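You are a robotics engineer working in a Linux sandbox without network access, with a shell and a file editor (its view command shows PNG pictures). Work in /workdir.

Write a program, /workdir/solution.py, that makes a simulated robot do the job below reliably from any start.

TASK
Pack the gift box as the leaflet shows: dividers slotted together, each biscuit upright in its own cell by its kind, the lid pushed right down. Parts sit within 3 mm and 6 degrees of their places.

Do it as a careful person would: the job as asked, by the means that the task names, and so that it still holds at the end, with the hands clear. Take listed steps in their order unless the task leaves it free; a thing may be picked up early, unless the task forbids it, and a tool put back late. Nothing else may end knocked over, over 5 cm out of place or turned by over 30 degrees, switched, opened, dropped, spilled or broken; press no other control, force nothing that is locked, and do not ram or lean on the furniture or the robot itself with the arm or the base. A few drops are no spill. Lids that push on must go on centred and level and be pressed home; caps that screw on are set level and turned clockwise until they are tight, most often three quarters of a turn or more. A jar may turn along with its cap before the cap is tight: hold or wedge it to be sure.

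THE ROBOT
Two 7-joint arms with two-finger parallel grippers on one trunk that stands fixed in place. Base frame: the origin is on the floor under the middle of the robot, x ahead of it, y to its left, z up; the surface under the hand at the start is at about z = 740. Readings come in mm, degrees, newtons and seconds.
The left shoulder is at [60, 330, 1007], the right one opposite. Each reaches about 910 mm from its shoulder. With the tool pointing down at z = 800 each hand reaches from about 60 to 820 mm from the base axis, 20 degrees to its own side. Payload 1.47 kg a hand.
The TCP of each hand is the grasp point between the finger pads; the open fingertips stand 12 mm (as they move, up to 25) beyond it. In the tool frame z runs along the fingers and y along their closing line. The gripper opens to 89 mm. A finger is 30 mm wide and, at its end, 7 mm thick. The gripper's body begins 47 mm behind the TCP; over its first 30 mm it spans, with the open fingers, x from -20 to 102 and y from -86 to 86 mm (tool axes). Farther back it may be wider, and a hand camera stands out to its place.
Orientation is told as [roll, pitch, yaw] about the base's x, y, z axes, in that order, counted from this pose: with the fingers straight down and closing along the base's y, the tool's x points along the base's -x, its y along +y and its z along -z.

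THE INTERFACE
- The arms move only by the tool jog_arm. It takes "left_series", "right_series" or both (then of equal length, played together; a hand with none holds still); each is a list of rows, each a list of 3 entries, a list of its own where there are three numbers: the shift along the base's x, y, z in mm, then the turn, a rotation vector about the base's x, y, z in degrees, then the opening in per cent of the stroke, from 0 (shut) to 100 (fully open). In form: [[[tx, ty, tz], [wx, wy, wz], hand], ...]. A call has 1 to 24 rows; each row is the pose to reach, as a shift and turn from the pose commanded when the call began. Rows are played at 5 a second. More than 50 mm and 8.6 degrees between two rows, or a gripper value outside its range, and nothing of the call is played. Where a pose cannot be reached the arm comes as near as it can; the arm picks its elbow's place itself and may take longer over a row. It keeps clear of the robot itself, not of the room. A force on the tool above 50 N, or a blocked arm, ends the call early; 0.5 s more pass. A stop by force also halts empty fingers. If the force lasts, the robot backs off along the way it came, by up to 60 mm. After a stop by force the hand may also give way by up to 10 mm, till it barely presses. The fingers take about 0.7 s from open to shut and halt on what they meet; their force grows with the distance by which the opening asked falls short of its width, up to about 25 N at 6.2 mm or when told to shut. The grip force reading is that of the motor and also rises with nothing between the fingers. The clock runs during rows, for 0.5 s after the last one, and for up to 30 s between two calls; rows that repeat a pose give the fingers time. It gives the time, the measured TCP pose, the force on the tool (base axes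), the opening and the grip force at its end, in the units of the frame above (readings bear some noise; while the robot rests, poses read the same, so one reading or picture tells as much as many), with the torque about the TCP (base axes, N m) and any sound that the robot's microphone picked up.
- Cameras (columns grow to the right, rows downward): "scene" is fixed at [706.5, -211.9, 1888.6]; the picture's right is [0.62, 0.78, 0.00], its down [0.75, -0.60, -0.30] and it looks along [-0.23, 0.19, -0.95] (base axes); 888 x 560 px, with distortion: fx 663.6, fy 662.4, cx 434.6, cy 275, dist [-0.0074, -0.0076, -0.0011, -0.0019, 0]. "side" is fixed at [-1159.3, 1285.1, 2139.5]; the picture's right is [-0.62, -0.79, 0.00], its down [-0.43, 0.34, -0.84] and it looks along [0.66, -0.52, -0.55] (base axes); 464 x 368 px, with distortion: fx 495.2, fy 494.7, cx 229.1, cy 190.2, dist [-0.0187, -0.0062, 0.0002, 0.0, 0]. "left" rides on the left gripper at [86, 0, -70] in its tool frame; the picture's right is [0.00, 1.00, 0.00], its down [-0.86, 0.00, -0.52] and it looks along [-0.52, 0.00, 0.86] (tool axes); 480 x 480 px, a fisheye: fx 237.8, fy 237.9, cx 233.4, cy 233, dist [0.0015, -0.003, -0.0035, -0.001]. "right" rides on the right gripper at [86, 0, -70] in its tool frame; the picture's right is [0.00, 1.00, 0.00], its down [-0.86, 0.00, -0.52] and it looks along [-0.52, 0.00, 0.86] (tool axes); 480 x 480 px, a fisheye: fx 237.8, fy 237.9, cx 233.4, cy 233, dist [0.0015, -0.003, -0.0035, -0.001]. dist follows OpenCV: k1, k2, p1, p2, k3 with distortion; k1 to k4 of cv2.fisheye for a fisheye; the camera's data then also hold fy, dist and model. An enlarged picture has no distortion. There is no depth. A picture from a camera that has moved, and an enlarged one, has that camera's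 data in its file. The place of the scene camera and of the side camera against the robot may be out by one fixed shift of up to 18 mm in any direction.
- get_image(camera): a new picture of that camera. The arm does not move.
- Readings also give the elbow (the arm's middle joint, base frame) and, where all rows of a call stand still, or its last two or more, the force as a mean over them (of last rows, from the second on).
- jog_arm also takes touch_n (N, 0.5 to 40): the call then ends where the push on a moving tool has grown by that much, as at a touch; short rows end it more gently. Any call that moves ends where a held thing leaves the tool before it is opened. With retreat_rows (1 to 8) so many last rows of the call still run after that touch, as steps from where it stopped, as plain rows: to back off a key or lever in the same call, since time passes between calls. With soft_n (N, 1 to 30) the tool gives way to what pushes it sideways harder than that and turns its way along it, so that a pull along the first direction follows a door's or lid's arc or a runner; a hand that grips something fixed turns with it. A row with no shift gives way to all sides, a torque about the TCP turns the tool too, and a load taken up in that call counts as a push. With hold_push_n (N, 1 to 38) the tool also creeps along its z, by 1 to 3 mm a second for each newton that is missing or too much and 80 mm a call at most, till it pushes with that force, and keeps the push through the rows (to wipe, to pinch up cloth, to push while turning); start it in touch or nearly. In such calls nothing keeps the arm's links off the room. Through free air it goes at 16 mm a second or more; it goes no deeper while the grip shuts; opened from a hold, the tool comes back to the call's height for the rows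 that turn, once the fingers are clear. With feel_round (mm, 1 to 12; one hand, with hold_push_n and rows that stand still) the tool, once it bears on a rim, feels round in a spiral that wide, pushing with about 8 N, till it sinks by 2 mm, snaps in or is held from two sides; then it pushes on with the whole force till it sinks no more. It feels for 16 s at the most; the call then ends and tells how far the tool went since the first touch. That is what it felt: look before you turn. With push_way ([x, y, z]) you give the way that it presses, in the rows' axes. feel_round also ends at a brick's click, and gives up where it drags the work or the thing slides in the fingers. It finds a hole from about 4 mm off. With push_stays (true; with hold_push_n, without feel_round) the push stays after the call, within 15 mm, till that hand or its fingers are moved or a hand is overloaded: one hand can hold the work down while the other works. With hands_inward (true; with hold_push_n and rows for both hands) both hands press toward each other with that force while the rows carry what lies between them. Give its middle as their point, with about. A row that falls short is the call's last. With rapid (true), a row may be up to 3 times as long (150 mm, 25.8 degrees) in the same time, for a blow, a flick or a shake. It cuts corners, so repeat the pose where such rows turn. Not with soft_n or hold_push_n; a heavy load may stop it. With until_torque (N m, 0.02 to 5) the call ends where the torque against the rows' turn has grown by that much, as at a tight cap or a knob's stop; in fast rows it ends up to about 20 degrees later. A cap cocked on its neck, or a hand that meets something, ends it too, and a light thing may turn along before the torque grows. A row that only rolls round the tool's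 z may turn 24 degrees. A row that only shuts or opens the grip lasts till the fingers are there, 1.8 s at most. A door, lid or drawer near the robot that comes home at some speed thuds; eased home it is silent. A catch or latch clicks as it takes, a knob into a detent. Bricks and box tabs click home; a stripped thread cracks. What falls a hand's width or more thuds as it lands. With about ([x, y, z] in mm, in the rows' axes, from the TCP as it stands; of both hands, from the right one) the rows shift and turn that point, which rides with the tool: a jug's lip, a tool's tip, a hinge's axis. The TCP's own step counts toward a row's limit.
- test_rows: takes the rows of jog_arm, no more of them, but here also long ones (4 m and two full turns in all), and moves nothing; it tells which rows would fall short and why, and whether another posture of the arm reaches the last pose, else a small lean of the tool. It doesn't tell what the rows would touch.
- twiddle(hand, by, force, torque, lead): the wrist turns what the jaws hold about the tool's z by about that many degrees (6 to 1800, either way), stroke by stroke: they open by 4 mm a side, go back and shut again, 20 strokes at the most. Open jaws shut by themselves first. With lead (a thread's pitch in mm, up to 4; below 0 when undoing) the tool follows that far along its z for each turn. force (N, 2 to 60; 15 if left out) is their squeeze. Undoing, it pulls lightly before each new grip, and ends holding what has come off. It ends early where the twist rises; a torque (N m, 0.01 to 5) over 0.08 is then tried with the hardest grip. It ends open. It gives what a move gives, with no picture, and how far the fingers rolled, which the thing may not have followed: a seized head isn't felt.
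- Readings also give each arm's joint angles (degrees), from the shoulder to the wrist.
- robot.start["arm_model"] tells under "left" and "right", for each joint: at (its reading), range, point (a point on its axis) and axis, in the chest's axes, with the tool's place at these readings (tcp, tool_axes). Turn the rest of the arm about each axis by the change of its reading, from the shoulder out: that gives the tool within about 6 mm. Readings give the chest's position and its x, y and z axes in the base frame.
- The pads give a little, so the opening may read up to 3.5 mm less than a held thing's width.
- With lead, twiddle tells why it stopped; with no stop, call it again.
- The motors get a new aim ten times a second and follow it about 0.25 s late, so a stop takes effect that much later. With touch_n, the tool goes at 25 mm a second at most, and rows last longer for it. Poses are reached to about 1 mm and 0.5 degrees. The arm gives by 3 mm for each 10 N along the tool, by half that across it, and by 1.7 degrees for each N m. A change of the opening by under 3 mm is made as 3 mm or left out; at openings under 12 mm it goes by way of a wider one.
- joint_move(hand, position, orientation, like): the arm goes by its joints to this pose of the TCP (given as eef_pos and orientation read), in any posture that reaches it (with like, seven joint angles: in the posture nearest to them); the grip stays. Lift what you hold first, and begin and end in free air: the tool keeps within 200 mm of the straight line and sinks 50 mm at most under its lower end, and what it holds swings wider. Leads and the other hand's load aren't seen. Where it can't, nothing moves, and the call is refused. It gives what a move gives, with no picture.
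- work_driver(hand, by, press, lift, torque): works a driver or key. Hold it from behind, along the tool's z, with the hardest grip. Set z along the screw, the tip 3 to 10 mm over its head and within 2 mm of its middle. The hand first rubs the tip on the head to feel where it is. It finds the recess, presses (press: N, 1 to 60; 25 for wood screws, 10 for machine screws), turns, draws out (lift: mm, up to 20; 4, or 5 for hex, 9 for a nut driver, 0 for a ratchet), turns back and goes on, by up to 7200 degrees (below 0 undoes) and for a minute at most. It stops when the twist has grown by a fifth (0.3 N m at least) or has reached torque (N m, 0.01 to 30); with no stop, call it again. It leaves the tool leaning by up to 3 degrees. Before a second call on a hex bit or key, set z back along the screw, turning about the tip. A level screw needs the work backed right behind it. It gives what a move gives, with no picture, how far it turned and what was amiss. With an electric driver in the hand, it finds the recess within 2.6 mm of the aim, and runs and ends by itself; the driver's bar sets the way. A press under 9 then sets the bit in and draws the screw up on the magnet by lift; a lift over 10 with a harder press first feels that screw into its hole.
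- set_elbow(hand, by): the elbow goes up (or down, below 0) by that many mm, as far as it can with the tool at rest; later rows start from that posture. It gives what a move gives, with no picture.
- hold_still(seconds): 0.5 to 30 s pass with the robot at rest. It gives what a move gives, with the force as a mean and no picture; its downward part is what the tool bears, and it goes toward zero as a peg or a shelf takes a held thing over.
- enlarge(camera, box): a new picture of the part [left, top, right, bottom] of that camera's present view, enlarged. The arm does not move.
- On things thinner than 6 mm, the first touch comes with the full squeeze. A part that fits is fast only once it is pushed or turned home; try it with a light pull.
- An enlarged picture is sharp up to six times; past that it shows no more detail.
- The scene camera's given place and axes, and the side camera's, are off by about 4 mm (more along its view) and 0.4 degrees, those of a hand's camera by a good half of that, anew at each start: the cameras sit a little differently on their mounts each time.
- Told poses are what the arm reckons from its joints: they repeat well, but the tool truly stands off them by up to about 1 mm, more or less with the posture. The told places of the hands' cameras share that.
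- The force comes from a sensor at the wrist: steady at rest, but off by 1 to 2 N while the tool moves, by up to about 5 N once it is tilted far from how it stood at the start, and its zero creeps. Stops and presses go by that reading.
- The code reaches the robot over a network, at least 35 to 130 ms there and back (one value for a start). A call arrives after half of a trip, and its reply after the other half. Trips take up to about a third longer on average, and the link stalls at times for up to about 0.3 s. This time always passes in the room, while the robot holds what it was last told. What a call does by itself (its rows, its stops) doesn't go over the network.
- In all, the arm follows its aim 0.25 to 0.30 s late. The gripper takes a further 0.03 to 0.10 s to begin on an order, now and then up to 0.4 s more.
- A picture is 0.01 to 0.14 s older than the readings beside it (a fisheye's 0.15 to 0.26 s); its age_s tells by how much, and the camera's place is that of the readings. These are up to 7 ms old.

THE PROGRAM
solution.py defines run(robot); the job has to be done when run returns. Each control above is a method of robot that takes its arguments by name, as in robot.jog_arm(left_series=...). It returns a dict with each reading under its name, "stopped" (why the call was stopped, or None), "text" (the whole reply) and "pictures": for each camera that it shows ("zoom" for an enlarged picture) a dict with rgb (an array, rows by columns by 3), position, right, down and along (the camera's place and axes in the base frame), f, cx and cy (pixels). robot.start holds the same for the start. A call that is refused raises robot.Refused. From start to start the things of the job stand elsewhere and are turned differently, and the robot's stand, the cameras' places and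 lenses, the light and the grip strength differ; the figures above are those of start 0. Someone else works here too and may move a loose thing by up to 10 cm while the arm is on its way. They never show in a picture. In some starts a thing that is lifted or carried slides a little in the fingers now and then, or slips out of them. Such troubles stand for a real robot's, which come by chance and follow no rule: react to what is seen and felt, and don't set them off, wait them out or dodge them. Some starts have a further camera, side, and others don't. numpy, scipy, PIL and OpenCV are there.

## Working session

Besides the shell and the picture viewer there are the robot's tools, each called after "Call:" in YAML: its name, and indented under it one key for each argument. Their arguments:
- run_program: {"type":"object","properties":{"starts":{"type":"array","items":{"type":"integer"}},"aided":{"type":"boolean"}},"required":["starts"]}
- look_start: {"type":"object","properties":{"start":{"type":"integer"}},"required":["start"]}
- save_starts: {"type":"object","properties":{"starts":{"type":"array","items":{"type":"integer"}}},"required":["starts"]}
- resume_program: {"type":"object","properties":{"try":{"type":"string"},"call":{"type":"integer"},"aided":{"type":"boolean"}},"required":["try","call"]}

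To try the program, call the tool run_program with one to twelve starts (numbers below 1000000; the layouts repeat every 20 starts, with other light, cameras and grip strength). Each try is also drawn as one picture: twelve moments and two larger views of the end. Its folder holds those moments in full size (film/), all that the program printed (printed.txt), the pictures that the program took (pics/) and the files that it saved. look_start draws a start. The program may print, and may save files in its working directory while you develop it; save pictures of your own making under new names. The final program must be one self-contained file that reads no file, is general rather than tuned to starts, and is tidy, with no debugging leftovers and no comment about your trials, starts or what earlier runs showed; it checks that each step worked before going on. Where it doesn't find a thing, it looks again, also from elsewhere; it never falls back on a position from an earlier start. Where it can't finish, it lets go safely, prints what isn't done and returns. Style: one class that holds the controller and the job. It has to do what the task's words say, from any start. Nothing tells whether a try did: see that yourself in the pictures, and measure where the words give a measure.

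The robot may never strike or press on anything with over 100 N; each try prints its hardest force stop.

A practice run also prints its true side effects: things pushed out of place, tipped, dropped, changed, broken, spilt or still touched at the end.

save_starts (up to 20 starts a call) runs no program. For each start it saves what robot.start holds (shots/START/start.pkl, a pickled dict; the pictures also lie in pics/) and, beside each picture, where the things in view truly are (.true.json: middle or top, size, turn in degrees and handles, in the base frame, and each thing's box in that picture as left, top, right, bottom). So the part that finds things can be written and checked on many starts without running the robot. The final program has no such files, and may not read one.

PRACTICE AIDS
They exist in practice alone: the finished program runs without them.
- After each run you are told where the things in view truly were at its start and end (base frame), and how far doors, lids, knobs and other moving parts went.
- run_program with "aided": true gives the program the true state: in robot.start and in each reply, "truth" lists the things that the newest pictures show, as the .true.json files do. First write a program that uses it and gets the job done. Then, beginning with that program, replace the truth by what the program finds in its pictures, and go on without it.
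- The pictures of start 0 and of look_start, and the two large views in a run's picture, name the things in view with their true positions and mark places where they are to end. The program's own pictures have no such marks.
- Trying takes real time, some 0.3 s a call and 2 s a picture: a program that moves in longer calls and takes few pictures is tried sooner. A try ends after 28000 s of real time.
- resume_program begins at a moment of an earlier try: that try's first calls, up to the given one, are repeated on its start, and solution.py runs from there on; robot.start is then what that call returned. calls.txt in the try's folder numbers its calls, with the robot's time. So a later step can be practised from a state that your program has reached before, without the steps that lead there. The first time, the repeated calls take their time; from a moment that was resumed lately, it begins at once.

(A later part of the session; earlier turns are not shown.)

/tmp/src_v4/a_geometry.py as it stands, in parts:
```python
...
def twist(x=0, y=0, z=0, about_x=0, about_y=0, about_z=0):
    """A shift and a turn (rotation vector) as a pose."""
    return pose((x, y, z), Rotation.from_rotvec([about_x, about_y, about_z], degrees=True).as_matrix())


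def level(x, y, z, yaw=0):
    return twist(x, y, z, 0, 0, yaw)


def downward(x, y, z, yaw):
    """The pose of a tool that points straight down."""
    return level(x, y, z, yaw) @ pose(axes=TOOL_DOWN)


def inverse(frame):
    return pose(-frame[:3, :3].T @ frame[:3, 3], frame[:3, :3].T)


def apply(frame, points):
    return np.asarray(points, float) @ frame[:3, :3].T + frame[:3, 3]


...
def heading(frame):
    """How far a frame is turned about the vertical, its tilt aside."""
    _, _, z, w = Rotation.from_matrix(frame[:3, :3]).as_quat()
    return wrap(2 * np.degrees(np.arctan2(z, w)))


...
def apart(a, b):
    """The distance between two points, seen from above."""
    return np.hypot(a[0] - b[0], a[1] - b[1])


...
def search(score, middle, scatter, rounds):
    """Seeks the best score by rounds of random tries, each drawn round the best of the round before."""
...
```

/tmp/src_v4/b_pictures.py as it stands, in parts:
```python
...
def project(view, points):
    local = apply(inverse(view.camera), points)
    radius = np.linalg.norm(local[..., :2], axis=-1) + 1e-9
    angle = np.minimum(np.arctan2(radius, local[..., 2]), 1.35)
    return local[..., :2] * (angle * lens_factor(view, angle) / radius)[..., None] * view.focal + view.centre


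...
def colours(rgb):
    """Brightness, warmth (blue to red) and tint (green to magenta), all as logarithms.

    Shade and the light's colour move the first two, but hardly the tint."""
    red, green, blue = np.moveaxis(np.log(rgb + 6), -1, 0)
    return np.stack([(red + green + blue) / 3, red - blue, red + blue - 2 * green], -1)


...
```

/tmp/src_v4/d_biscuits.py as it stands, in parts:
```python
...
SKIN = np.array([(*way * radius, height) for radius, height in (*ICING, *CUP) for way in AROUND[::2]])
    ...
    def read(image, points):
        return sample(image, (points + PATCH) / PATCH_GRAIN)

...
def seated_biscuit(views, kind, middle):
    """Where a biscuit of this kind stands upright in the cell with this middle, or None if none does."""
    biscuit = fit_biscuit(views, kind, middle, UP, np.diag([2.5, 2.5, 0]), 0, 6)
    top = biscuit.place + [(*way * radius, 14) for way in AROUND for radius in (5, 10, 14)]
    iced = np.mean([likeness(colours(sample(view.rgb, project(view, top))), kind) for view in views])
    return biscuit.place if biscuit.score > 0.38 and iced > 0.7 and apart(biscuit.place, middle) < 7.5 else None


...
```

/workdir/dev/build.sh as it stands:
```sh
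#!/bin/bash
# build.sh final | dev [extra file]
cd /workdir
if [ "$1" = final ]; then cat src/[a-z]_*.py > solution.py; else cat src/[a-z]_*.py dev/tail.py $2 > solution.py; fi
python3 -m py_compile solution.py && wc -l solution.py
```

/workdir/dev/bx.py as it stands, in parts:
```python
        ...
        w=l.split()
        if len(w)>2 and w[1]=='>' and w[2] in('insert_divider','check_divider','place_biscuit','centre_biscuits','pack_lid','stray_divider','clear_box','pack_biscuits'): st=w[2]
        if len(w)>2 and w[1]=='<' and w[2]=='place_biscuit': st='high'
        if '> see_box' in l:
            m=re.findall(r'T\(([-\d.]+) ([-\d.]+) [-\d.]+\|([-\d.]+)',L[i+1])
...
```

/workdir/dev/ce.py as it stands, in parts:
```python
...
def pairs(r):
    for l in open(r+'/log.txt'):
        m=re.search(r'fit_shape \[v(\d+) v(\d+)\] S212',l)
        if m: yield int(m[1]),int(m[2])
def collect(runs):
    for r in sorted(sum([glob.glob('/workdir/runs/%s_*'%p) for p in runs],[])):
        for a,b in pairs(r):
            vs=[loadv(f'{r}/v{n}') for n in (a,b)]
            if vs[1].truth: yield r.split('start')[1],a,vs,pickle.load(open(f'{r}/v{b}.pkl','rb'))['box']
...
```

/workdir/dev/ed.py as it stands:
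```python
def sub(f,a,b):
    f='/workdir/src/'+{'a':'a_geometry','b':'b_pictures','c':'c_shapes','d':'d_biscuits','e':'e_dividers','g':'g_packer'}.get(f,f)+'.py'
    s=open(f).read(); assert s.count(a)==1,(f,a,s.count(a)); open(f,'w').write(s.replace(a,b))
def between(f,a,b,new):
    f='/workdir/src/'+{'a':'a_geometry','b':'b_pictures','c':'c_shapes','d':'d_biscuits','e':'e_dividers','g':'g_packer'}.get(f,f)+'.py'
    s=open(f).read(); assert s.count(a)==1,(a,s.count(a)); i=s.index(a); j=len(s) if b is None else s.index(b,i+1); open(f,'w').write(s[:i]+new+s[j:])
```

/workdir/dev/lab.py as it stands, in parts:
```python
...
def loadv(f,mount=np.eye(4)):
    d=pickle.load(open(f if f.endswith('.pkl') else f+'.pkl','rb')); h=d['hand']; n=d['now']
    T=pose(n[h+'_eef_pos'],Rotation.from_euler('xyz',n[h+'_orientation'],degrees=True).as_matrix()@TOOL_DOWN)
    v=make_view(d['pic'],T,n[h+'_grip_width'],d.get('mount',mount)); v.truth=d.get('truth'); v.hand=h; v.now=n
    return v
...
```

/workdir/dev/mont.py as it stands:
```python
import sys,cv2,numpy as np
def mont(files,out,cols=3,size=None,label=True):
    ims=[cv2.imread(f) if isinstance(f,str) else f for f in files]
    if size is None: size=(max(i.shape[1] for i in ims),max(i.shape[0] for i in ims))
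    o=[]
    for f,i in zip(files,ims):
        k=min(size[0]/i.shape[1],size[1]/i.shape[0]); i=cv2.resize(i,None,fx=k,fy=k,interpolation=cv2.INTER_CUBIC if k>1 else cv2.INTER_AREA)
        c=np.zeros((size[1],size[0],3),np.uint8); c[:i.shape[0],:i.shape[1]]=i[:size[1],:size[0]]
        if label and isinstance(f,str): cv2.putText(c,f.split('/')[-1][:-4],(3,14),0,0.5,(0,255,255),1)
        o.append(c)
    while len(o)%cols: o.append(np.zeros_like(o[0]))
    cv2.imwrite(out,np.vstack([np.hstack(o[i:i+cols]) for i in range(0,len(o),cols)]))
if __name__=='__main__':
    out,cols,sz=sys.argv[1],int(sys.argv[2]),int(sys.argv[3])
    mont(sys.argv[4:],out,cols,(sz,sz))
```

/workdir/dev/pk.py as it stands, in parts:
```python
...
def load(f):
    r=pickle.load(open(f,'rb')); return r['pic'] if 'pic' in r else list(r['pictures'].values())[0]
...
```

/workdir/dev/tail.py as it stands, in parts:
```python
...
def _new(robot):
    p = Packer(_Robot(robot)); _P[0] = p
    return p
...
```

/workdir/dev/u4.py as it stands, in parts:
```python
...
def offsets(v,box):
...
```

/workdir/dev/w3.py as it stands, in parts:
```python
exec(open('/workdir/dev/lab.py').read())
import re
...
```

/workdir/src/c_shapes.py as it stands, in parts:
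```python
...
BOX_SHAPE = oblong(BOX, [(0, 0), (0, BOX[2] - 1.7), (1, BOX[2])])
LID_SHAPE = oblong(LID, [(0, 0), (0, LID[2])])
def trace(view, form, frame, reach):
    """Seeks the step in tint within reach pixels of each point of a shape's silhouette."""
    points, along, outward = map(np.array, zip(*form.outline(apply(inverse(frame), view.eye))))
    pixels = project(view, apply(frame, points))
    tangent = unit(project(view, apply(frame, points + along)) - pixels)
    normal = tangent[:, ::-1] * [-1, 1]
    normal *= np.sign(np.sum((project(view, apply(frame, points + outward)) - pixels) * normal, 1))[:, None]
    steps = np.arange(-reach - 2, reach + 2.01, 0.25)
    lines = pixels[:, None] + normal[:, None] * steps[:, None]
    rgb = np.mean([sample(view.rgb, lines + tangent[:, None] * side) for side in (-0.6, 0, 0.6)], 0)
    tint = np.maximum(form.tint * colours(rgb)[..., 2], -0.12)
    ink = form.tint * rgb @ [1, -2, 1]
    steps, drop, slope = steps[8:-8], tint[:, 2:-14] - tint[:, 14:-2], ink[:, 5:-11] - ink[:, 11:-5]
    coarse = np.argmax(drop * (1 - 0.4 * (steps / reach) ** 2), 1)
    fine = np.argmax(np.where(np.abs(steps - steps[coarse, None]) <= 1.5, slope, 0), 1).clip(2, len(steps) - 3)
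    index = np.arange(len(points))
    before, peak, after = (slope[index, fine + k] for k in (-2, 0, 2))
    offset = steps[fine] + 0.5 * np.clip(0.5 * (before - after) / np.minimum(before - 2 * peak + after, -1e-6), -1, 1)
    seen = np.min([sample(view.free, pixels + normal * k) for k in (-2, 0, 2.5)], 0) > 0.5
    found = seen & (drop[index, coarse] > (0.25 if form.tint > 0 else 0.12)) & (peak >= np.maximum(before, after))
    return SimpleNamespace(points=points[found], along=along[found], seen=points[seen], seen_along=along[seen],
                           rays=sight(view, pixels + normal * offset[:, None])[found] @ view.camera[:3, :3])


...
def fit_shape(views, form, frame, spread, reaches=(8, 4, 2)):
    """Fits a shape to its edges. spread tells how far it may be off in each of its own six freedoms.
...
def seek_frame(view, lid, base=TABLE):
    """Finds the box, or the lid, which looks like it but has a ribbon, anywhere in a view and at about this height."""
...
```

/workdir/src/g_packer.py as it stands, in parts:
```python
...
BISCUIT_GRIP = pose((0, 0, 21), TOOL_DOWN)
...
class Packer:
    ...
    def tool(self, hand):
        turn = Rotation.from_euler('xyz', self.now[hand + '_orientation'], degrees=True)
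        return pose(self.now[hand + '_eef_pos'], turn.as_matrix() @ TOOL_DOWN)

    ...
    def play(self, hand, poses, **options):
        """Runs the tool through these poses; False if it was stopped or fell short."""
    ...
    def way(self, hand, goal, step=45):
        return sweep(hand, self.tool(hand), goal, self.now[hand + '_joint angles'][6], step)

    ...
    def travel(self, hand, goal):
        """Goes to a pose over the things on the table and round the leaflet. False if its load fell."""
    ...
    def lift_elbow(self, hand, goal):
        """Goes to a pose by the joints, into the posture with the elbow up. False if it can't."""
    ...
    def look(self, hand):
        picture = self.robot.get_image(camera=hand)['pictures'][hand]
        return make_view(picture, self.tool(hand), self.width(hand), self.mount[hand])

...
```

Call:
run_program:
  starts: [136]
  aided: true

```text
start 136: the program ran to its end; ended at 59 s after 39 calls; force stops 0; side effects: none; picture: runs/025_start136/film.png
truly, at the start (base frame, mm): gift box middle [538.0, 49.0, 761.0], turned 163.0 degrees; long divider middle [355.0, -240.0, 762.0], turned -90.0 degrees; long divider middle [386.0, -240.0, 762.0], turned -90.0 degrees; short divider middle [417.0, -240.0, 762.0], turned -90.0 degrees; short divider middle [448.0, -240.0, 762.0], turned -90.0 degrees; short divider middle [479.0, -240.0, 762.0], turned -90.0 degrees; chocolate sandwich biscuit middle [373.0, 479.0, 766.0], turned -87.0 degrees; vanilla sandwich biscuit middle [371.0, 303.0, 766.0], turned 156.0 degrees; pistachio sandwich biscuit middle [402.0, 213.0, 766.0], turned -119.0 degrees; chocolate sandwich biscuit middle [466.0, 445.0, 766.0], turned -31.0 degrees; vanilla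 sandwich biscuit middle [477.0, 340.0, 766.0], turned -178.0 degrees; pistachio sandwich biscuit middle [477.0, 255.0, 766.0], turned -155.0 degrees; pistachio sandwich biscuit middle [569.0, 222.0, 766.0], turned 124.0 degrees; vanilla sandwich biscuit middle [553.0, 340.0, 766.0], turned -109.0 degrees; chocolate sandwich biscuit middle [581.0, 460.0, 766.0], turned -32.0 degrees; pistachio sandwich biscuit middle [649.0, 219.0, 766.0], turned 99.0 degrees
truly, at the end (base frame, mm): gift box middle [538.0, 49.0, 761.0], turned 163.0 degrees; long divider middle [355.0, -240.0, 762.0], turned -90.0 degrees; long divider middle [386.0, -240.0, 762.0], turned -90.0 degrees; short divider middle [417.0, -240.0, 762.0], turned -90.0 degrees; short divider middle [448.0, -240.0, 762.0], turned -90.0 degrees; short divider middle [479.0, -240.0, 762.0], turned -90.0 degrees; chocolate sandwich biscuit middle [373.0, 479.0, 766.0], turned -87.0 degrees; vanilla sandwich biscuit middle [371.0, 303.0, 766.0], turned 156.0 degrees; pistachio sandwich biscuit middle [402.0, 213.0, 766.0], turned -119.0 degrees; chocolate sandwich biscuit middle [466.0, 445.0, 766.0], turned -31.0 degrees; vanilla sandwich biscuit middle [477.0, 340.0, 766.0], turned -178.0 degrees; pistachio sandwich biscuit middle [477.0, 255.0, 766.0], turned -155.0 degrees; pistachio sandwich biscuit middle [569.0, 222.0, 766.0], turned 124.0 degrees; vanilla sandwich biscuit middle [553.0, 340.0, 766.0], turned -109.0 degrees; chocolate sandwich biscuit middle [581.0, 460.0, 766.0], turned -32.0 degrees; pistachio sandwich biscuit middle [649.0, 219.0, 766.0], turned 99.0 degrees
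0 (522, 70, 900, 162) resid [0.4 0.2 0. ] [-0.1   0.03 -0.1 ] img None -8.3 goal [ 0.   0.7 -0.4] [ 0.41 -0.03 -0.1 ]
0 (470, 320, 1060, 90) resid [-0.1 -0.1 -0.3] [0.1 0.1 0.2] img None -12.8 goal [ 0.3 -0.5  0.6] [-0.   0.4  0.2]
0 (590, 122, 900, 162) resid [0.4 0.2 0.2] [ 0.  -0.  -0.2] img None -17.3 goal [ 0.1 -0.3 -0.6] [ 0.25 -0.19 -0.1 ]
1 (522, 70, 900, 162) resid [-0.3 -0.1  0. ] [ 0.03  0.1  -0.  ] img None -20.6 goal [-0.2  0.4  0.6] [ 0.1  -0.03  0.  ]
1 (470, 320, 1060, 90) resid [0.  0.4 0.2] [-0.   0.1 -0. ] img None -25.3 goal [ 0.2  0.1 -0.2] [-0.1  0.1  0.1]
1 (590, 122, 900, 162) resid [-0.6 -0.6 -0.2] [0. 0. 0.] img None -30.0 goal [ 0.   0.  -0.2] [0.09 0.29 0.1 ]
2 (522, 70, 900, 162) resid [-0.1  0.   0. ] [0. 0. 0.] img None -33.5 goal [-0.1  0.5  0.2] [-0.06  0.13  0.  ]
2 (470, 320, 1060, 90) resid [0.  0.1 0.1] [ 0.   0.1 -0. ] img None -38.4 goal [ 0.1 -0.3 -0.2] [-0.3 -0.2 -0.2]
2 (590, 122, 900, 162) resid [ 0.2 -0.4 -0.1] [0. 0. 0.] img None -43.2 goal [ 0.  -0.6  0.3] [-0.03  0.22  0.1 ]
3 (522, 70, 900, 162) resid [-0.1  0.   0.1] [0. 0. 0.] img None -46.9 goal [-0.4  0.5  0.2] [0. 0. 0.]
3 (470, 320, 1060, 90) resid [-0.1  0.1  0.1] [0. 0. 0.] img None -52.0 goal [ 0.2 -0.1  0. ] [-0.2 -0.   0.1]
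3 (590, 122, 900, 162) resid [ 0.1 -0.1 -0.1] [0. 0. 0.] img None -57.1 goal [-0.1 -0.6  0.1] [0.03 0.1  0.  ]
```

```bash
cd /workdir && cat > /tmp/extra.py <<'E'
def run(robot):
    p = _new(robot); h='left'
    p.lift_elbow('right', downward(400,-350,1020,-90)); p.lift_elbow(h, downward(400,350,1020,90))
    p.opening[h]=0
    p.travel(h, downward(592,122,870,72.5))
    box=level(540,46,740,162.6)
    for extra in (1,2,3):
      for b in ((522,70,870,72.5),(543,137,870,72.5),(520,137,830,72.5),(592,122,870,72.5)):
        goal=downward(*b)
        p.play(h,p.way(h,goal)+[goal]*extra)
        v0=p.look(h)
        p.now=robot.hold_still(seconds=1.0); v1=p.look(h)
        f=[fit_shape([v],BOX_SHAPE,box,(10,10,0,0,0,5)) for v in (v0,v1)]
        print(extra,b,[None if x is None else x[:2,3].round(1) for x in f],(v0.eye-v1.eye).round(1))
E
dev/build.sh dev /tmp/extra.py
```

```text
1558 solution.py
```

Call:
run_program:
  starts: [136]
  aided: true

```text
start 136: the program ran to its end; ended at 45 s after 51 calls; force stops 0; side effects: none; picture: runs/026_start136/film.png
truly, at the start (base frame, mm): gift box middle [538.0, 49.0, 761.0], turned 163.0 degrees; long divider middle [355.0, -240.0, 762.0], turned -90.0 degrees; long divider middle [386.0, -240.0, 762.0], turned -90.0 degrees; short divider middle [417.0, -240.0, 762.0], turned -90.0 degrees; short divider middle [448.0, -240.0, 762.0], turned -90.0 degrees; short divider middle [479.0, -240.0, 762.0], turned -90.0 degrees; chocolate sandwich biscuit middle [373.0, 479.0, 766.0], turned -87.0 degrees; vanilla sandwich biscuit middle [371.0, 303.0, 766.0], turned 156.0 degrees; pistachio sandwich biscuit middle [402.0, 213.0, 766.0], turned -119.0 degrees; chocolate sandwich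 biscuit middle [466.0, 445.0, 766.0], turned -31.0 degrees; vanilla sandwich biscuit middle [477.0, 340.0, 766.0], turned -178.0 degrees; pistachio sandwich biscuit middle [477.0, 255.0, 766.0], turned -155.0 degrees; pistachio sandwich biscuit middle [569.0, 222.0, 766.0], turned 124.0 degrees; vanilla sandwich biscuit middle [553.0, 340.0, 766.0], turned -109.0 degrees; chocolate sandwich biscuit middle [581.0, 460.0, 766.0], turned -32.0 degrees; pistachio sandwich biscuit middle [649.0, 219.0, 766.0], turned 99.0 degrees
truly, at the end (base frame, mm): gift box middle [538.0, 49.0, 761.0], turned 163.0 degrees; long divider middle [355.0, -240.0, 762.0], turned -90.0 degrees; long divider middle [386.0, -240.0, 762.0], turned -90.0 degrees; short divider middle [417.0, -240.0, 762.0], turned -90.0 degrees; short divider middle [448.0, -240.0, 762.0], turned -90.0 degrees; short divider middle [479.0, -240.0, 762.0], turned -90.0 degrees; chocolate sandwich biscuit middle [373.0, 479.0, 766.0], turned -87.0 degrees; vanilla sandwich biscuit middle [371.0, 303.0, 766.0], turned 156.0 degrees; pistachio sandwich biscuit middle [402.0, 213.0, 766.0], turned -119.0 degrees; chocolate sandwich biscuit middle [466.0, 445.0, 766.0], turned -31.0 degrees; vanilla sandwich biscuit middle [477.0, 340.0, 766.0], turned -178.0 degrees; pistachio sandwich biscuit middle [477.0, 255.0, 766.0], turned -155.0 degrees; pistachio sandwich biscuit middle [569.0, 222.0, 766.0], turned 124.0 degrees; vanilla sandwich biscuit middle [553.0, 340.0, 766.0], turned -109.0 degrees; chocolate sandwich biscuit middle [581.0, 460.0, 766.0], turned -32.0 degrees; pistachio sandwich biscuit middle [649.0, 219.0, 766.0], turned 99.0 degrees
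1 (522, 70, 870, 72.5) [array([540.7,  47.8]), array([540.6,  48.1])] [-0.3 -0.1  0.1]
1 (543, 137, 870, 72.5) [array([540.8,  47.6]), array([540.3,  46.6])] [0.1 0.2 0.1]
1 (520, 137, 830, 72.5) [array([539.6,  46. ]), array([539.8,  45.9])] [-0.1 -0.1  0. ]
1 (592, 122, 870, 72.5) [array([538.4,  47.6]), array([537.9,  47.3])] [ 0.1  0.1 -0.2]
2 (522, 70, 870, 72.5) [array([538.1,  48.8]), array([538. ,  48.7])] [ 0.1  0.1 -0.1]
2 (543, 137, 870, 72.5) [array([540.1,  46.1]), array([540.2,  46.4])] [0.  0.1 0.1]
2 (520, 137, 830, 72.5) [array([540.1,  46. ]), array([540.,  46.])] [ 0.   0.  -0.1]
2 (592, 122, 870, 72.5) [array([537.8,  47.6]), array([537.6,  47.1])] [ 0.  -0.1  0. ]
3 (522, 70, 870, 72.5) [array([537.9,  48.8]), array([540.8,  47.9])] [-0.1  0.  -0.1]
3 (543, 137, 870, 72.5) [array([540.2,  46.6]), array([540.1,  46.6])] [0. 0. 0.]
3 (520, 137, 830, 72.5) [array([540.1,  45.8]), array([540.1,  45.7])] [0.  0.1 0. ]
3 (592, 122, 870, 72.5) [array([537.7,  47.3]), array([537.6,  47.3])] [0.1 0.  0. ]
```

```bash
cd /workdir && cat > dev/ce2.py <<'E'
exec(open('/workdir/dev/ce.py').read().split("if __name__=='__main__':\n    E=[]")[0])
D=list(collect(sys.argv[1:]))
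import copy
def test(name,reg):
    E=[];S=[]
    for s,a,vs,box0 in D:
        vs=[copy.copy(v) for v in vs]
        box=reg(vs,box0)
        if box is None: print(s,a,'none'); continue
        o=offsets(vs[1],box); x=apply(inverse(box),(vs[0].tool@twist(55))[:3,3])[0]
        for (k,c),e in o.items():
            if abs(c[0]-x)<20:
                p=seated_biscuit(vs,k,apply(box,(*c,20)))
                if p is None: continue
                m=apply(inverse(box),p)[:2]-c; E.append([*(m-e),*(inverse(vs[0].tool)[:3,:3]@box[:3,:3]@np.append(m-e,0))[:2]]); S.append(s)
    E=np.array(E); print(name,len(E),E.mean(0),E.std(0),np.percentile(np.hypot(*E.T[:2]),[50,90,99]))
    S=np.array(S); print('   ',' '.join('%s:%s'%(s,E[S==s,2:].mean(0).round(1)) for s in sorted(set(S))))
def joint(vs,b): return fit_shape(vs,BOX_SHAPE,b,(10,10,0,0,0,5))
def each(spread):
    def f(vs,b):
        for v in vs:
            own=fit_shape([v],BOX_SHAPE,b,spread)
            if own is None: return None
            v.camera=b@inverse(own)@v.camera; v.eye=v.camera[:3,3]
        return b
    return f
if __name__=='__main__':
    test('joint',joint)
    test('each3',each((10,10,0,0,0,5)))
    test('each4',each((10,10,3,0,0,5)))
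    test('each6',each((10,10,3,0.3,0.3,5)))
E
python3 dev/ce2.py 024 022
```

```text
joint 199 [ 0.44  0.   -0.36  0.03] [0.55 0.66 0.71 0.53] [0.8  1.39 2.29]
    120:[-0.6 -0.1] 121:[-0.1  0.3] 122:[-0.5 -0.2] 123:[0.6 0. ] 124:[-0.9 -0.2] 126:[-0.9 -0.1] 128:[-0.7  0. ] 130:[-0.4 -0.3] 136:[-0.8  0.8] 137:[ 0.7 -0.1]
each3 199 [ 0.41 -0.02 -0.28  0.03] [0.55 0.53 0.63 0.52] [0.75 1.25 1.52]
    120:[-0.5 -0.1] 121:[-0.1  0.3] 122:[-0.5 -0.2] 123:[0.6 0. ] 124:[-0.9 -0.2] 126:[-0.5  0. ] 128:[-0.6  0. ] 130:[-0.3 -0.4] 136:[-0.6  0.7] 137:[ 0.7 -0.1]
each4 199 [ 0.4  -0.01 -0.23  0.02] [0.54 0.5  0.62 0.51] [0.75 1.22 1.51]
    120:[-0.5 -0.1] 121:[-0.1  0.3] 122:[-0.5 -0.2] 123:[0.6 0. ] 124:[-0.8 -0.3] 126:[-0.5  0. ] 128:[-0.6  0. ] 130:[-0.3 -0.4] 136:[-0.4  0.7] 137:[ 0.7 -0.1]
each6 199 [ 0.39 -0.01 -0.26  0.03] [0.55 0.51 0.62 0.51] [0.76 1.2  1.48]
    120:[-0.5 -0.1] 121:[-0.1  0.3] 122:[-0.5 -0.2] 123:[0.5 0. ] 124:[-0.8 -0.3] 126:[-0.5  0.1] 128:[-0.6  0. ] 130:[-0.3 -0.3] 136:[-0.4  0.6] 137:[ 0.7 -0.1]
```

```bash
cd /workdir && cat > dev/bx2.py <<'E'
exec(open('/workdir/dev/lab.py').read())
import re,collections
D=[]
for r in sorted(sum([glob.glob('runs/%s_*'%p) for p in ('022','024')],[])):
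    Ls=open(r+'/log.txt').read().split('\n'); st=None
    for i,l in enumerate(Ls):
        w=l.split()
        if len(w)>2 and w[1]=='>' and w[2] in('insert_divider','check_divider','place_biscuit','centre_biscuits','pack_lid','stray_divider','clear_box','pack_biscuits'): st=w[2]
        if len(w)>2 and w[1]=='<' and w[2]=='place_biscuit': st='high'
        if '> see_box' in l and st in ('insert_divider','place_biscuit','check_divider'):
            v=loadv(f'{r}/{w[-1]}')
            tb=[t for t in v.truth or [] if t['name']=='gift box']
            if not tb: continue
            b=pickle.load(open(f'{r}/{w[-1]}.pkl','rb'))['box']
            if apart(b[:3,3],tb[0]['centre'])>8: continue
            if st=='place_biscuit': cv2.fillConvexPoly(v.free, cv2.convexHull(np.int32(project(v, apply(v.tool @ inverse(BISCUIT_GRIP), SKIN * 1.15)))), 0)
            D.append((r.split('start')[1]+':'+w[-1],st,v,b,np.array(tb[0]['centre'][:2])))
def test(name,spread=(10,10,0,0,0,5)):
    S=collections.defaultdict(list); bad=[]
    for n,st,v,b,c in D:
        f=fit_shape([v],BOX_SHAPE,level(c[0]+1,c[1]-1,740,heading(b)),spread)
        d=99 if f is None else apart(f[:3,3],c); S[st].append(d)
        if d>2.8: bad.append('%s=%.1f'%(n,d))
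    print(name,*['%s %s'%(k[:5],np.percentile(v,[50,90,97]).round(2)) for k,v in S.items()],'\n   ',*bad)
test('now')
src=open('src/c_shapes.py').read()
for top,thr in ((0.5,0.25),(0.5,0.15),(0.4,0.15),(0.6,0.2)):
    exec(src.replace("np.maximum(form.tint * colours(rgb)[..., 2], -0.12)","np.clip(form.tint * colours(rgb)[..., 2], -0.12, %f)"%top).replace("(0.25 if form.tint","(%f if form.tint"%thr))
    test((top,thr))
E
time python3 dev/bx2.py
```

```text
Traceback (most recent call last):
  File "/workdir/dev/bx2.py", line 16, in <module>
    if st=='place_biscuit': cv2.fillConvexPoly(v.free, cv2.convexHull(np.int32(project(v, apply(v.tool @ inverse(BISCUIT_GRIP), SKIN * 1.15)))), 0)
                                                                                                                 ^^^^^^^^^^^^
NameError: name 'BISCUIT_GRIP' is not defined

real	0m0.:00s
user	0m0.921s
sys	0m0.227s
```

```bash
cd /workdir && sed -i 's/inverse(BISCUIT_GRIP)/inverse(pose((0,0,21),TOOL_DOWN))/' dev/bx2.py && time python3 dev/bx2.py
```

```text
now inser [0.93 1.96 2.57] check [0.95 1.92 2.99] place [ 1.42  3.1  99.  ] 
    60:v18=2.9 61:v26=3.3 61:v41=99.0 70:v27=3.7 70:v43=99.0 75:v14=3.3 75:v88=3.1 75:v94=3.1 121:v53=99.0 121:v55=4.0 121:v81=4.2 124:v64=99.0 124:v66=99.0 124:v84=4.5 126:v71=3.6 128:v52=99.0 128:v54=99.0 130:v52=99.0 130:v53=4.1 130:v55=99.0 130:v63=5.5 130:v64=99.0 132:v33=3.0 136:v95=2.9
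(0.5, 0.25) inser [0.87 1.71 2.16] check [0.93 1.87 2.12] place [ 1.4   2.36 99.  ] 
    60:v18=2.9 75:v14=3.3 75:v88=3.1 75:v94=3.0 121:v53=99.0 126:v71=3.6 130:v52=99.0 130:v53=99.0 130:v55=99.0 130:v63=99.0 130:v64=99.0 136:v95=2.9
(0.5, 0.15) inser [0.87 1.71 2.16] check [0.93 1.87 2.12] place [1.36 2.23 2.52] 
    60:v18=2.9 75:v14=3.3 75:v94=3.0 126:v71=3.6 136:v95=2.9
(0.4, 0.15) inser [0.86 1.8  2.6 ] check [0.98 1.93 2.95] place [1.37 2.21 2.52] 
    60:v18=2.9 61:v25=2.8 75:v14=3.3 75:v94=3.0 126:v16=2.8 126:v71=3.6 130:v16=3.0 130:v28=3.2 136:v95=2.9
(0.6, 0.2) inser [0.88 1.78 2.16] check [0.93 1.87 2.2 ] place [1.37 2.21 2.54] 
    60:v18=2.9 75:v14=3.3 75:v94=3.0 126:v71=3.6 136:v95=2.9
real	1m24.019s
user	1m16.863s
sys	0m7.160s
```

```bash
cd /workdir && cp -r src /tmp/src_v5 && cat > /tmp/t.py <<'E'
exec(open('/workdir/dev/ed.py').read())
sub('c',"np.maximum(form.tint * colours(rgb)[..., 2], -0.12)","np.clip(form.tint * colours(rgb)[..., 2], -0.12, 0.55)")
sub('c',"(0.25 if form.tint","(0.17 if form.tint")
E
python3 /tmp/t.py; cat > dev/rg.py <<'E'
exec(open('/workdir/dev/lab.py').read())
import re
def T(s):
    m=re.match(r'T\(([-\d.]+) ([-\d.]+) ([-\d.]+)\|([-\d.]+)',s); return m and level(*map(float,m.groups()))
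for r in sorted(glob.glob('runs/%s_*'%sys.argv[1]))[int(sys.argv[2])::2]:
    out=[];n=0
    for l in open(r+'/log.txt'):
        m=re.search(r'seek_frame v(\d+) ?(\w*) ?([\d.]*) = (.*)',l)
        if m:
            f=seek_frame(loadv(f'{r}/v{m[1]}'),m[2]=='True',float(m[3] or 740)); o=T(m[4]); n+=1
            if (f is None)!=(o is None) or (f is not None and np.linalg.norm((f-o)[:3,3])>3): out.append('seek v%s %s %s'%(m[1],None if o is None else o[:3,3],None if f is None else f[:3,3].round(1)))
        m=re.search(r'fit_shape \[(.*)\] S220 (T.*\)) = (.*)',l)
        if m:
            vs=[loadv(f'{r}/{x}') for x in m[1].split()]; o=T(m[3]); n+=1
            f=fit_shape(vs,LID_SHAPE,T(m[2]),(10, 10, 5, 2, 2, 5) if len(vs)>1 else (3, 1, 3, 0.3, 2, 1))
            if (f is None)!=(o is None) or (f is not None and np.linalg.norm((f-o)[:3,3])>0.6): out.append('lid %s %s %s'%(m[1],None if o is None else o[:3,3],None if f is None else f[:3,3].round(1)))
    print(r[-3:],n,*out,sep=' | ')
E
(python3 dev/rg.py 024 0 & python3 dev/rg.py 024 1; wait); grep -h "S220\|< put_lid\|truly" runs/024_start12[0-4]/log.txt | cut -c1-140
```

```text
120 | 19
122 | 16
124 | 38 | lid v17 [ 549.6 -238.4  747. ] [ 548.8 -238.4  747.2] | seek v64 None [454.3  56.4 740. ] | lid v150 [484.5 -16.  753.3] None | lid v150 [485.1 -16.  752. ] None | lid v150 [455.9 -35.3 750.6] None | lid v150 [484.1 -15.9 754.3] None | lid v150 [455.7 -35.1 751.2] None | lid v150 [482.3 -16.1 761.5] None | lid v150 [483.  -15.9 759.8] None | lid v150 [449.9 -41.1 767.6] None | lid v150 [481.8 -16.2 762.6] None | lid v150 [480.4 -17.1 769. ] None | lid v150 [479.9 -17.3 770.4] None | lid v152 [480.5 -23.3 772.7] [480.8 -22.8 768.3]
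128 | 21 | seek v52 None [430.7  90.8 739.9] | lid v163 [ 473.  -133.8  747.3] [ 472.7 -133.8  748.3]
132 | 11
136 | 16
121 | 44 | lid v23 [ 475.7 -156.4  748.8] [ 475.9 -156.4  748. ] | lid v29 [ 476.  -156.5  749. ] [ 476.2 -156.5  748.2] | lid v35 [ 476.  -156.2  749.6] [ 476.2 -156.2  749. ] | seek v53 None [476.2 108.5 739.8] | lid v184 [ 475.7 -156.5  749.2] [ 475.9 -156.4  748.5] | lid v187 [478.7 -69.1 760.6] [478.4 -69.9 754.2] | lid v187 [478.5 -69.2 761. ] [476.3 -70.1 752.9] | lid v187 [478.7 -69.  760.4] [485.1 -70.6 749.1] | lid v187 [478.4 -69.3 761.4] None | lid v187 [478.8 -69.  760.1] None | lid v187 [477.7 -69.8 764.2] [477.6 -70.1 761.9] | lid v187 [477.5 -70.  765.1] [472.7 -73.4 764.8] | lid v187 [477.9 -69.7 763.7] [481.2 -70.8 758.9] | lid v187 [477.3 -70.2 765.7] None | lid v187 [476.9 -70.4 766.8] [472.1 -73.7 776. ] | lid v187 [476.9 -70.5 767. ] None | lid v187 [476.9 -70.4 766.5] [475.5 -76.1 775.6] | lid v189 [476.8 -72.2 764.2] [476.8 -72.3 763.6]
123 | 19 | lid v163 [486.7 -54.8 758. ] [487.1 -53.8 757.7]
126 | 16 | lid v11 [ 599.4 -220.8  746.9] [ 596.4 -220.5  748.5] | seek v11 [ 599.4 -220.8  746.9] [ 596.4 -220.5  748.3] | lid v17 [ 599.7 -222.   746.4] [ 596.  -221.8  748.3] | seek v17 [ 599.7 -222.   746.4] [ 596.  -221.8  748. ] | lid v23 [ 600.3 -221.1  747.7] [ 597.7 -221.   748.8] | seek v23 [ 600.3 -221.1  747.7] [ 597.3 -221.   749. ] | lid v29 [ 599.3 -221.9  746.1] [ 595.4 -221.7  748.1] | seek v29 [ 599.3 -221.9  746.1] [ 595.3 -221.6  747.9] | lid v35 [ 598.8 -222.1  746.5] [ 595.6 -221.9  748.1] | seek v35 [ 598.8 -222.1  746.5] [ 595.2 -221.9  748.1] | lid v136 [ 598.7 -221.6  747.1] [ 596.8 -221.4  748.1]
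130 | 18 | lid v29 [ 643.8 -297.6  748.2] [ 643.4 -297.6  748.7] | seek v53 None [582.2   0.5 739.8]
135 | 15 | lid v11 [ 565.2 -363.5  745.3] [ 562.3 -363.4  746.4] | lid v17 [ 565.6 -364.2  744.4] [ 560.6 -364.   747.6] | seek v17 [ 565.6 -364.2  744.4] [ 562.1 -363.9  747.4] | lid v23 [ 566.8 -363.4  745.3] [ 562.1 -363.2  748.2] | lid v29 [ 566.8 -363.3  745.2] [ 562.  -363.   748.1] | seek v29 [ 566.8 -363.3  745.2] [ 563.4 -363.   748.2] | lid v34 [ 565.7 -363.8  744.8] [ 561.1 -363.6  747.6] | lid v42 [ 565.9 -363.9  745.5] [ 561.6 -363.7  748. ] | seek v42 [ 565.9 -363.9  745.5] [ 563.5 -363.7  747.6] | lid v43 [ 563.3 -363.4  746.5] [ 563.4 -363.3  745.8]
137 | 16
  53.6   fit_shape [v11] S220 T(539.3 -252.9 750.0|90.0 t0.0) = T(541.5 -252.3 748.3|89.6 t0.7)
  85.9   fit_shape [v17] S220 T(539.5 -253.4 750.0|90.0 t0.0) = T(541.7 -254.3 746.8|89.3 t0.7)
 117.9   fit_shape [v23] S220 T(539.4 -255.4 750.0|90.0 t0.0) = T(542.0 -254.4 747.0|89.3 t0.8)
 150.4   fit_shape [v29] S220 T(539.1 -253.4 750.0|90.0 t0.0) = T(542.2 -254.0 747.5|89.4 t0.7)
 184.1   fit_shape [v35] S220 T(539.6 -255.6 750.0|90.0 t0.0) = T(542.4 -254.3 747.6|89.3 t0.8)
 858.2   fit_shape [v165] S220 T(539.7 -253.5 750.0|90.0 t0.0) = T(541.7 -254.0 746.8|89.3 t0.5)
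 861.7   fit_shape [v166 v167] S220 T(541.7 -254.0 746.8|-90.7 t0.5) = T(540.9 -253.7 749.0|-90.7 t0.4)
 870.4   fit_shape [v168] S220 T(539.6 -254.3 750.0|90.0 t0.0) = T(541.6 -254.1 747.0|89.0 t0.9)
 874.0   fit_shape [v169 v170] S220 T(541.6 -254.1 747.0|-91.0 t0.9) = T(541.0 -253.6 749.1|-91.0 t0.2)
 882.3   fit_shape [v171] S220 T(530.9 57.7 806.5|-139.3 t0.4) = T(531.6 57.4 806.6|-139.1 t0.6)
 892.4   fit_shape [v172 v173] S220 T(530.8 57.8 761.5|-139.4 t0.0) = T(531.3 57.9 760.5|-139.6 t0.3)
 892.4 < put_lid_on = True
  55.6   fit_shape [v11] S220 T(476.3 -154.7 750.0|96.0 t0.0) = T(476.7 -156.6 749.2|97.1 t0.4)
  87.9   fit_shape [v17] S220 T(476.2 -155.0 750.0|96.0 t0.0) = T(476.3 -156.5 749.6|97.2 t0.4)
 121.6   fit_shape [v23] S220 T(477.1 -154.9 750.0|96.0 t0.0) = T(475.7 -156.4 748.8|97.2 t0.6)
 155.6   fit_shape [v29] S220 T(477.3 -155.0 750.0|96.0 t0.0) = T(476.0 -156.5 749.0|97.2 t0.6)
 191.9   fit_shape [v35] S220 T(477.3 -154.9 750.0|96.0 t0.0) = T(476.0 -156.2 749.6|97.1 t0.4)
1139.0   fit_shape [v184] S220 T(477.4 -154.7 750.0|96.0 t0.0) = T(475.7 -156.5 749.2|97.1 t0.4)
1142.5   fit_shape [v185 v186] S220 T(475.7 -156.5 749.2|-82.9 t0.4) = T(476.1 -157.2 749.0|-82.9 t0.2)
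1151.0 < put_lid_on = False
1153.9   fit_shape [v187] S220 T(480.4 -74.3 750.0|93.0 t0.0) = T(478.7 -69.1 760.6|93.2 t7.6)
1153.9   fit_shape [v187] S220 T(474.4 -74.3 750.0|99.0 t0.0) = T(478.5 -69.2 761.0|93.2 t7.6)
1153.9   fit_shape [v187] S220 T(486.4 -71.3 750.0|87.0 t0.0) = T(478.7 -69.0 760.4|93.1 t7.7)
1153.9   fit_shape [v187] S220 T(468.4 -74.3 750.0|105.0 t0.0) = T(478.4 -69.3 761.4|93.3 t7.6)
1153.9   fit_shape [v187] S220 T(489.4 -74.3 750.0|81.0 t0.0) = T(478.8 -69.0 760.1|93.1 t7.8)
1153.9   fit_shape [v187] S220 T(477.4 -77.3 767.0|93.0 t0.0) = T(477.7 -69.8 764.2|93.6 t8.0)
1153.9   fit_shape [v187] S220 T(471.4 -77.3 767.0|99.0 t0.0) = T(477.5 -70.0 765.1|93.7 t8.2)
1153.9   fit_shape [v187] S220 T(483.4 -77.3 767.0|87.0 t0.0) = T(477.9 -69.7 763.7|93.5 t7.9)
1153.9   fit_shape [v187] S220 T(465.4 -77.3 767.0|105.0 t0.0) = T(477.3 -70.2 765.7|93.7 t8.2)
1153.9   fit_shape [v187] S220 T(474.4 -80.3 782.0|93.0 t0.0) = T(476.9 -70.4 766.8|93.7 t8.3)
1153.9   fit_shape [v187] S220 T(468.4 -80.3 782.0|99.0 t0.0) = T(476.9 -70.5 767.0|93.7 t8.5)
1153.9   fit_shape [v187] S220 T(477.4 -80.3 782.0|87.0 t0.0) = T(476.9 -70.4 766.5|93.6 t8.3)
1157.7   fit_shape [v188] S220 T(477.7 -74.4 750.0|93.0 t0.0) = None
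1157.7   fit_shape [v188] S220 T(468.7 -74.4 750.0|99.0 t0.0) = None
1157.7   fit_shape [v188] S220 T(486.7 -74.4 750.0|87.0 t0.0) = None
1157.7   fit_shape [v188] S220 T(483.7 -83.4 767.0|93.0 t0.0) = None
1157.7   fit_shape [v188] S220 T(474.7 -80.4 767.0|99.0 t0.0) = None
1162.0   fit_shape [v189] S220 T(476.6 -74.4 750.0|93.0 t0.0) = T(476.8 -72.2 764.2|93.6 t9.0)
1165.5   fit_shape [v190 v191] S220 T(476.8 -72.2 764.2|-86.4 t9.0) = T(477.2 -71.9 765.3|-86.3 t8.6)
1173.2   fit_shape [v192] S220 T(474.7 106.6 806.9|-92.0 t0.2) = T(474.8 105.9 806.5|-92.0 t0.3)
1184.0   fit_shape [v193 v194] S220 T(474.8 105.8 761.5|-92.5 t0.0) = T(474.8 106.3 760.7|-92.8 t0.3)
1184.0 < put_lid_on = True
  56.6   fit_shape [v11] S220 T(541.2 -218.9 750.0|93.0 t0.0) = T(543.1 -219.8 747.4|93.5 t1.0)
  89.6   fit_shape [v17] S220 T(541.3 -218.8 750.0|93.0 t0.0) = T(543.1 -218.8 746.7|93.8 t1.1)
 122.7   fit_shape [v23] S220 T(541.5 -219.5 750.0|93.0 t0.0) = T(543.6 -218.8 747.3|93.8 t0.9)
 154.9   fit_shape [v29] S220 T(542.7 -218.2 750.0|93.0 t0.0) = T(543.9 -218.7 747.0|93.7 t1.0)
 187.1   fit_shape [v35] S220 T(541.8 -218.4 750.0|93.0 t0.0) = T(543.7 -219.1 746.8|93.8 t0.7)
 708.1   fit_shape [v143] S220 T(543.6 -219.1 750.0|93.0 t0.0) = T(543.8 -218.1 747.0|93.9 t0.7)
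 711.7   fit_shape [v144 v145] S220 T(543.8 -218.1 747.0|-86.1 t0.7) = T(542.1 -217.3 748.9|-86.3 t0.7)
 720.7   fit_shape [v146] S220 T(477.4 91.6 806.8|-1.9 t0.1) = T(477.1 91.3 807.7|-1.8 t0.3)
 730.6   fit_shape [v147 v148] S220 T(476.8 91.4 761.5|-1.7 t0.0) = T(477.2 92.5 761.0|-1.9 t0.8)
 730.6 < put_lid_on = True
  55.2   fit_shape [v11] S220 T(495.5 -344.8 750.0|90.0 t0.0) = T(496.1 -344.6 749.2|88.9 t0.8)
  88.4   fit_shape [v17] S220 T(497.3 -341.9 750.0|90.0 t0.0) = T(496.2 -342.6 748.9|89.3 t0.7)
 123.8   fit_shape [v23] S220 T(494.1 -344.9 750.0|90.0 t0.0) = T(495.3 -344.4 749.3|89.0 t0.5)
 156.4   fit_shape [v29] S220 T(495.1 -344.1 750.0|90.0 t0.0) = T(495.4 -344.6 748.9|89.0 t0.8)
 188.7   fit_shape [v35] S220 T(494.5 -345.0 750.0|90.0 t0.0) = T(494.9 -344.4 749.1|89.1 t0.5)
 887.2   fit_shape [v160] S220 T(494.2 -346.1 750.0|90.0 t0.0) = T(494.6 -345.2 749.0|89.1 t0.3)
 890.5   fit_shape [v161 v162] S220 T(494.6 -345.2 749.0|-90.9 t0.3) = T(494.7 -344.5 749.4|-90.9 t0.1)
 900.4 < put_lid_on = False
 903.5   fit_shape [v163] S220 T(487.6 -53.4 750.0|0.0 t0.0) = T(486.7 -54.8 758.0|-3.2 t2.0)
 908.4   fit_shape [v164 v165] S220 T(486.7 -54.8 758.0|-3.2 t2.0) = T(486.4 -53.0 760.9|-2.7 t0.6)
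 915.3   fit_shape [v166] S220 T(486.1 -52.3 806.7|-3.2 t0.4) = T(486.0 -53.6 807.2|-3.2 t0.5)
 925.9   fit_shape [v167 v168] S220 T(486.5 -52.4 761.5|-3.0 t0.0) = T(487.4 -51.5 761.3|-3.0 t0.2)
 925.9 < put_lid_on = True
  56.0   fit_shape [v11] S220 T(548.5 -239.2 750.0|90.0 t0.0) = T(551.3 -240.4 747.8|90.2 t0.6)
  89.0   fit_shape [v17] S220 T(547.6 -239.1 750.0|90.0 t0.0) = T(549.6 -238.4 747.0|90.5 t1.5)
 122.0   fit_shape [v23] S220 T(548.3 -239.0 750.0|90.0 t0.0) = T(549.5 -238.3 746.9|90.5 t1.2)
 155.8   fit_shape [v29] S220 T(547.8 -238.8 750.0|90.0 t0.0) = T(549.3 -238.5 746.8|90.6 t1.1)
 190.4   fit_shape [v35] S220 T(548.2 -236.1 750.0|90.0 t0.0) = T(550.6 -237.3 747.4|90.6 t1.0)
 758.4   fit_shape [v147] S220 T(548.2 -236.0 750.0|90.0 t0.0) = T(548.8 -237.6 746.5|90.6 t1.0)
 762.3   fit_shape [v148 v149] S220 T(548.8 -237.6 746.5|-89.4 t1.0) = T(548.9 -239.0 749.1|-89.6 t0.2)
 771.7 < put_lid_on = False
 775.0   fit_shape [v150] S220 T(482.3 -22.9 750.0|81.0 t0.0) = T(484.5 -16.0 753.3|79.4 t1.2)
 775.0   fit_shape [v150] S220 T(488.3 -22.9 750.0|75.0 t0.0) = T(485.1 -16.0 752.0|79.2 t2.1)
 775.0   fit_shape [v150] S220 T(458.3 -40.9 750.0|165.0 t0.0) = T(455.9 -35.3 750.6|169.3 t1.2)
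 775.0   fit_shape [v150] S220 T(476.3 -19.9 750.0|87.0 t0.0) = T(484.1 -15.9 754.3|79.6 t0.3)
 775.0   fit_shape [v150] S220 T(455.3 -40.9 750.0|171.0 t0.0) = T(455.7 -35.1 751.2|169.6 t0.4)
 775.0   fit_shape [v150] S220 T(476.3 -28.9 767.0|81.0 t0.0) = T(482.3 -16.1 761.5|80.5 t3.6)
 775.0   fit_shape [v150] S220 T(485.3 -28.9 767.0|75.0 t0.0) = T(483.0 -15.9 759.8|80.2 t2.8)
 775.0   fit_shape [v150] S220 T(452.3 -46.9 767.0|165.0 t0.0) = T(449.9 -41.1 767.6|169.2 t1.1)
 775.0   fit_shape [v150] S220 T(470.3 -25.9 767.0|87.0 t0.0) = T(481.8 -16.2 762.6|80.8 t4.3)
 775.0   fit_shape [v150] S220 T(476.3 -34.9 782.0|78.0 t0.0) = T(480.4 -17.1 769.0|81.5 t7.7)
 775.0   fit_shape [v150] S220 T(470.3 -31.9 782.0|84.0 t0.0) = T(479.9 -17.3 770.4|81.7 t8.4)
 783.0   fit_shape [v152] S220 T(482.0 -22.9 750.0|81.0 t0.0) = T(480.5 -23.3 772.7|82.0 t10.1)
 786.4   fit_shape [v153 v154] S220 T(480.5 -23.3 772.7|-98.0 t10.1) = T(479.2 -23.0 773.6|-98.1 t9.9)
 794.0   fit_shape [v155] S220 T(455.5 55.1 806.0|-100.1 t0.4) = T(455.1 55.0 805.5|-100.2 t0.4)
 804.8   fit_shape [v156 v157] S220 T(455.4 55.2 761.5|-100.1 t0.0) = T(456.1 55.8 760.7|-100.1 t0.8)
 804.8 < put_lid_on = True
```

```bash
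cd /workdir && for s in 120 122 126 130 136 137; do grep -A14 "> put_lid_on" runs/024_start$s/log.txt | grep "call [0-9]* right \[\|put_lid_on right" | cut -c1-150; done
```

```text
 879.9 > put_lid_on right T(-0.1 0.0 51.3|-0.2 t0.1)
 883.4   call 634 right [531.2, 58.3, 812.5] [-0.1, -0.3, -139.9] F [-1.7, -1.0, 3.6] M [0.0, -0.03, 0.01] w 18.0 stopped in row 11 (right hand): the 
 886.1   call 635 right [531.3, 58.4, 812.5] [-0.2, -0.3, -139.9] F [-0.6, -0.1, 1.8] M [0.0, -0.08, 0.07] w 18.0 stopped in row 3 (right hand): the f
 717.7 > put_lid_on right T(0.1 0.0 50.8|0.1 t0.1)
 721.8   call 532 right [476.8, 91.9, 812.0] [0.0, -0.2, -1.9] F [0.5, 0.1, -0.4] M [-0.05, 0.02, 0.0] w 18.0 stopped in row 10 (right hand): the forc
 724.3   call 533 right [477.0, 92.2, 811.6] [0.1, -0.2, -1.9] F [-0.2, 0.0, 0.2] M [-0.01, 0.0, 0.01] w 18.0 stopped in row 4 (right hand): the force
 752.3 > put_lid_on right T(-0.0 0.0 51.2|0.2 t0.3)
 757.4   call 532 right [505.0, 27.9, 811.7] [0.2, 0.0, 1.4] F [-0.2, 0.4, 0.3] M [0.03, -0.07, 0.06] w 17.8 stopped in row 11 (right hand): the force
 760.1   call 533 right [505.0, 28.1, 811.7] [0.2, -0.1, 1.4] F [-0.6, -0.8, 2.0] M [-0.01, 0.11, -0.02] w 17.8 stopped in row 4 (right hand): the for
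 797.9 > put_lid_on right T(0.1 0.0 51.1|0.2 t0.1)
 803.2   call 548 right [583.1, -1.1, 812.4] [-0.3, 0.0, -91.6] F [-0.4, -1.1, 0.5] M [0.24, -0.13, -0.04] w 18.1 stopped in row 11 (right hand): the 
 805.9   call 549 right [583.4, -0.7, 812.4] [-0.3, 0.1, -91.6] F [-0.8, -1.7, 1.4] M [0.14, -0.08, 0.01] w 18.1 stopped in row 4 (right hand): the fo
 716.5 > put_lid_on right T(0.2 0.0 51.0|-0.3 t0.1)
 720.1   call 530 right [541.6, 45.2, 811.7] [-0.2, 0.2, 162.4] F [-0.4, -0.8, 0.9] M [0.16, -0.06, -0.07] w 18.0 stopped in row 11 (right hand): the 
 722.9   call 531 right [541.9, 45.5, 811.7] [-0.2, 0.2, 162.4] F [0.0, -0.4, 0.4] M [0.13, -0.11, 0.04] w 18.0 stopped in row 4 (right hand): the for
 703.5 > put_lid_on right T(-0.1 0.0 51.7|-0.1 t0.1)
 708.3   call 491 right [485.4, -63.1, 812.6] [-0.2, 0.2, -167.9] F [0.2, -0.4, 0.4] M [0.0, -0.04, -0.03] w 17.9 stopped in row 10 (right hand): the 
 711.0   call 492 right [485.6, -63.1, 812.5] [-0.3, 0.3, -167.9] F [0.1, -0.2, 1.6] M [-0.03, -0.06, 0.02] w 17.9 stopped in row 4 (right hand): the 
```

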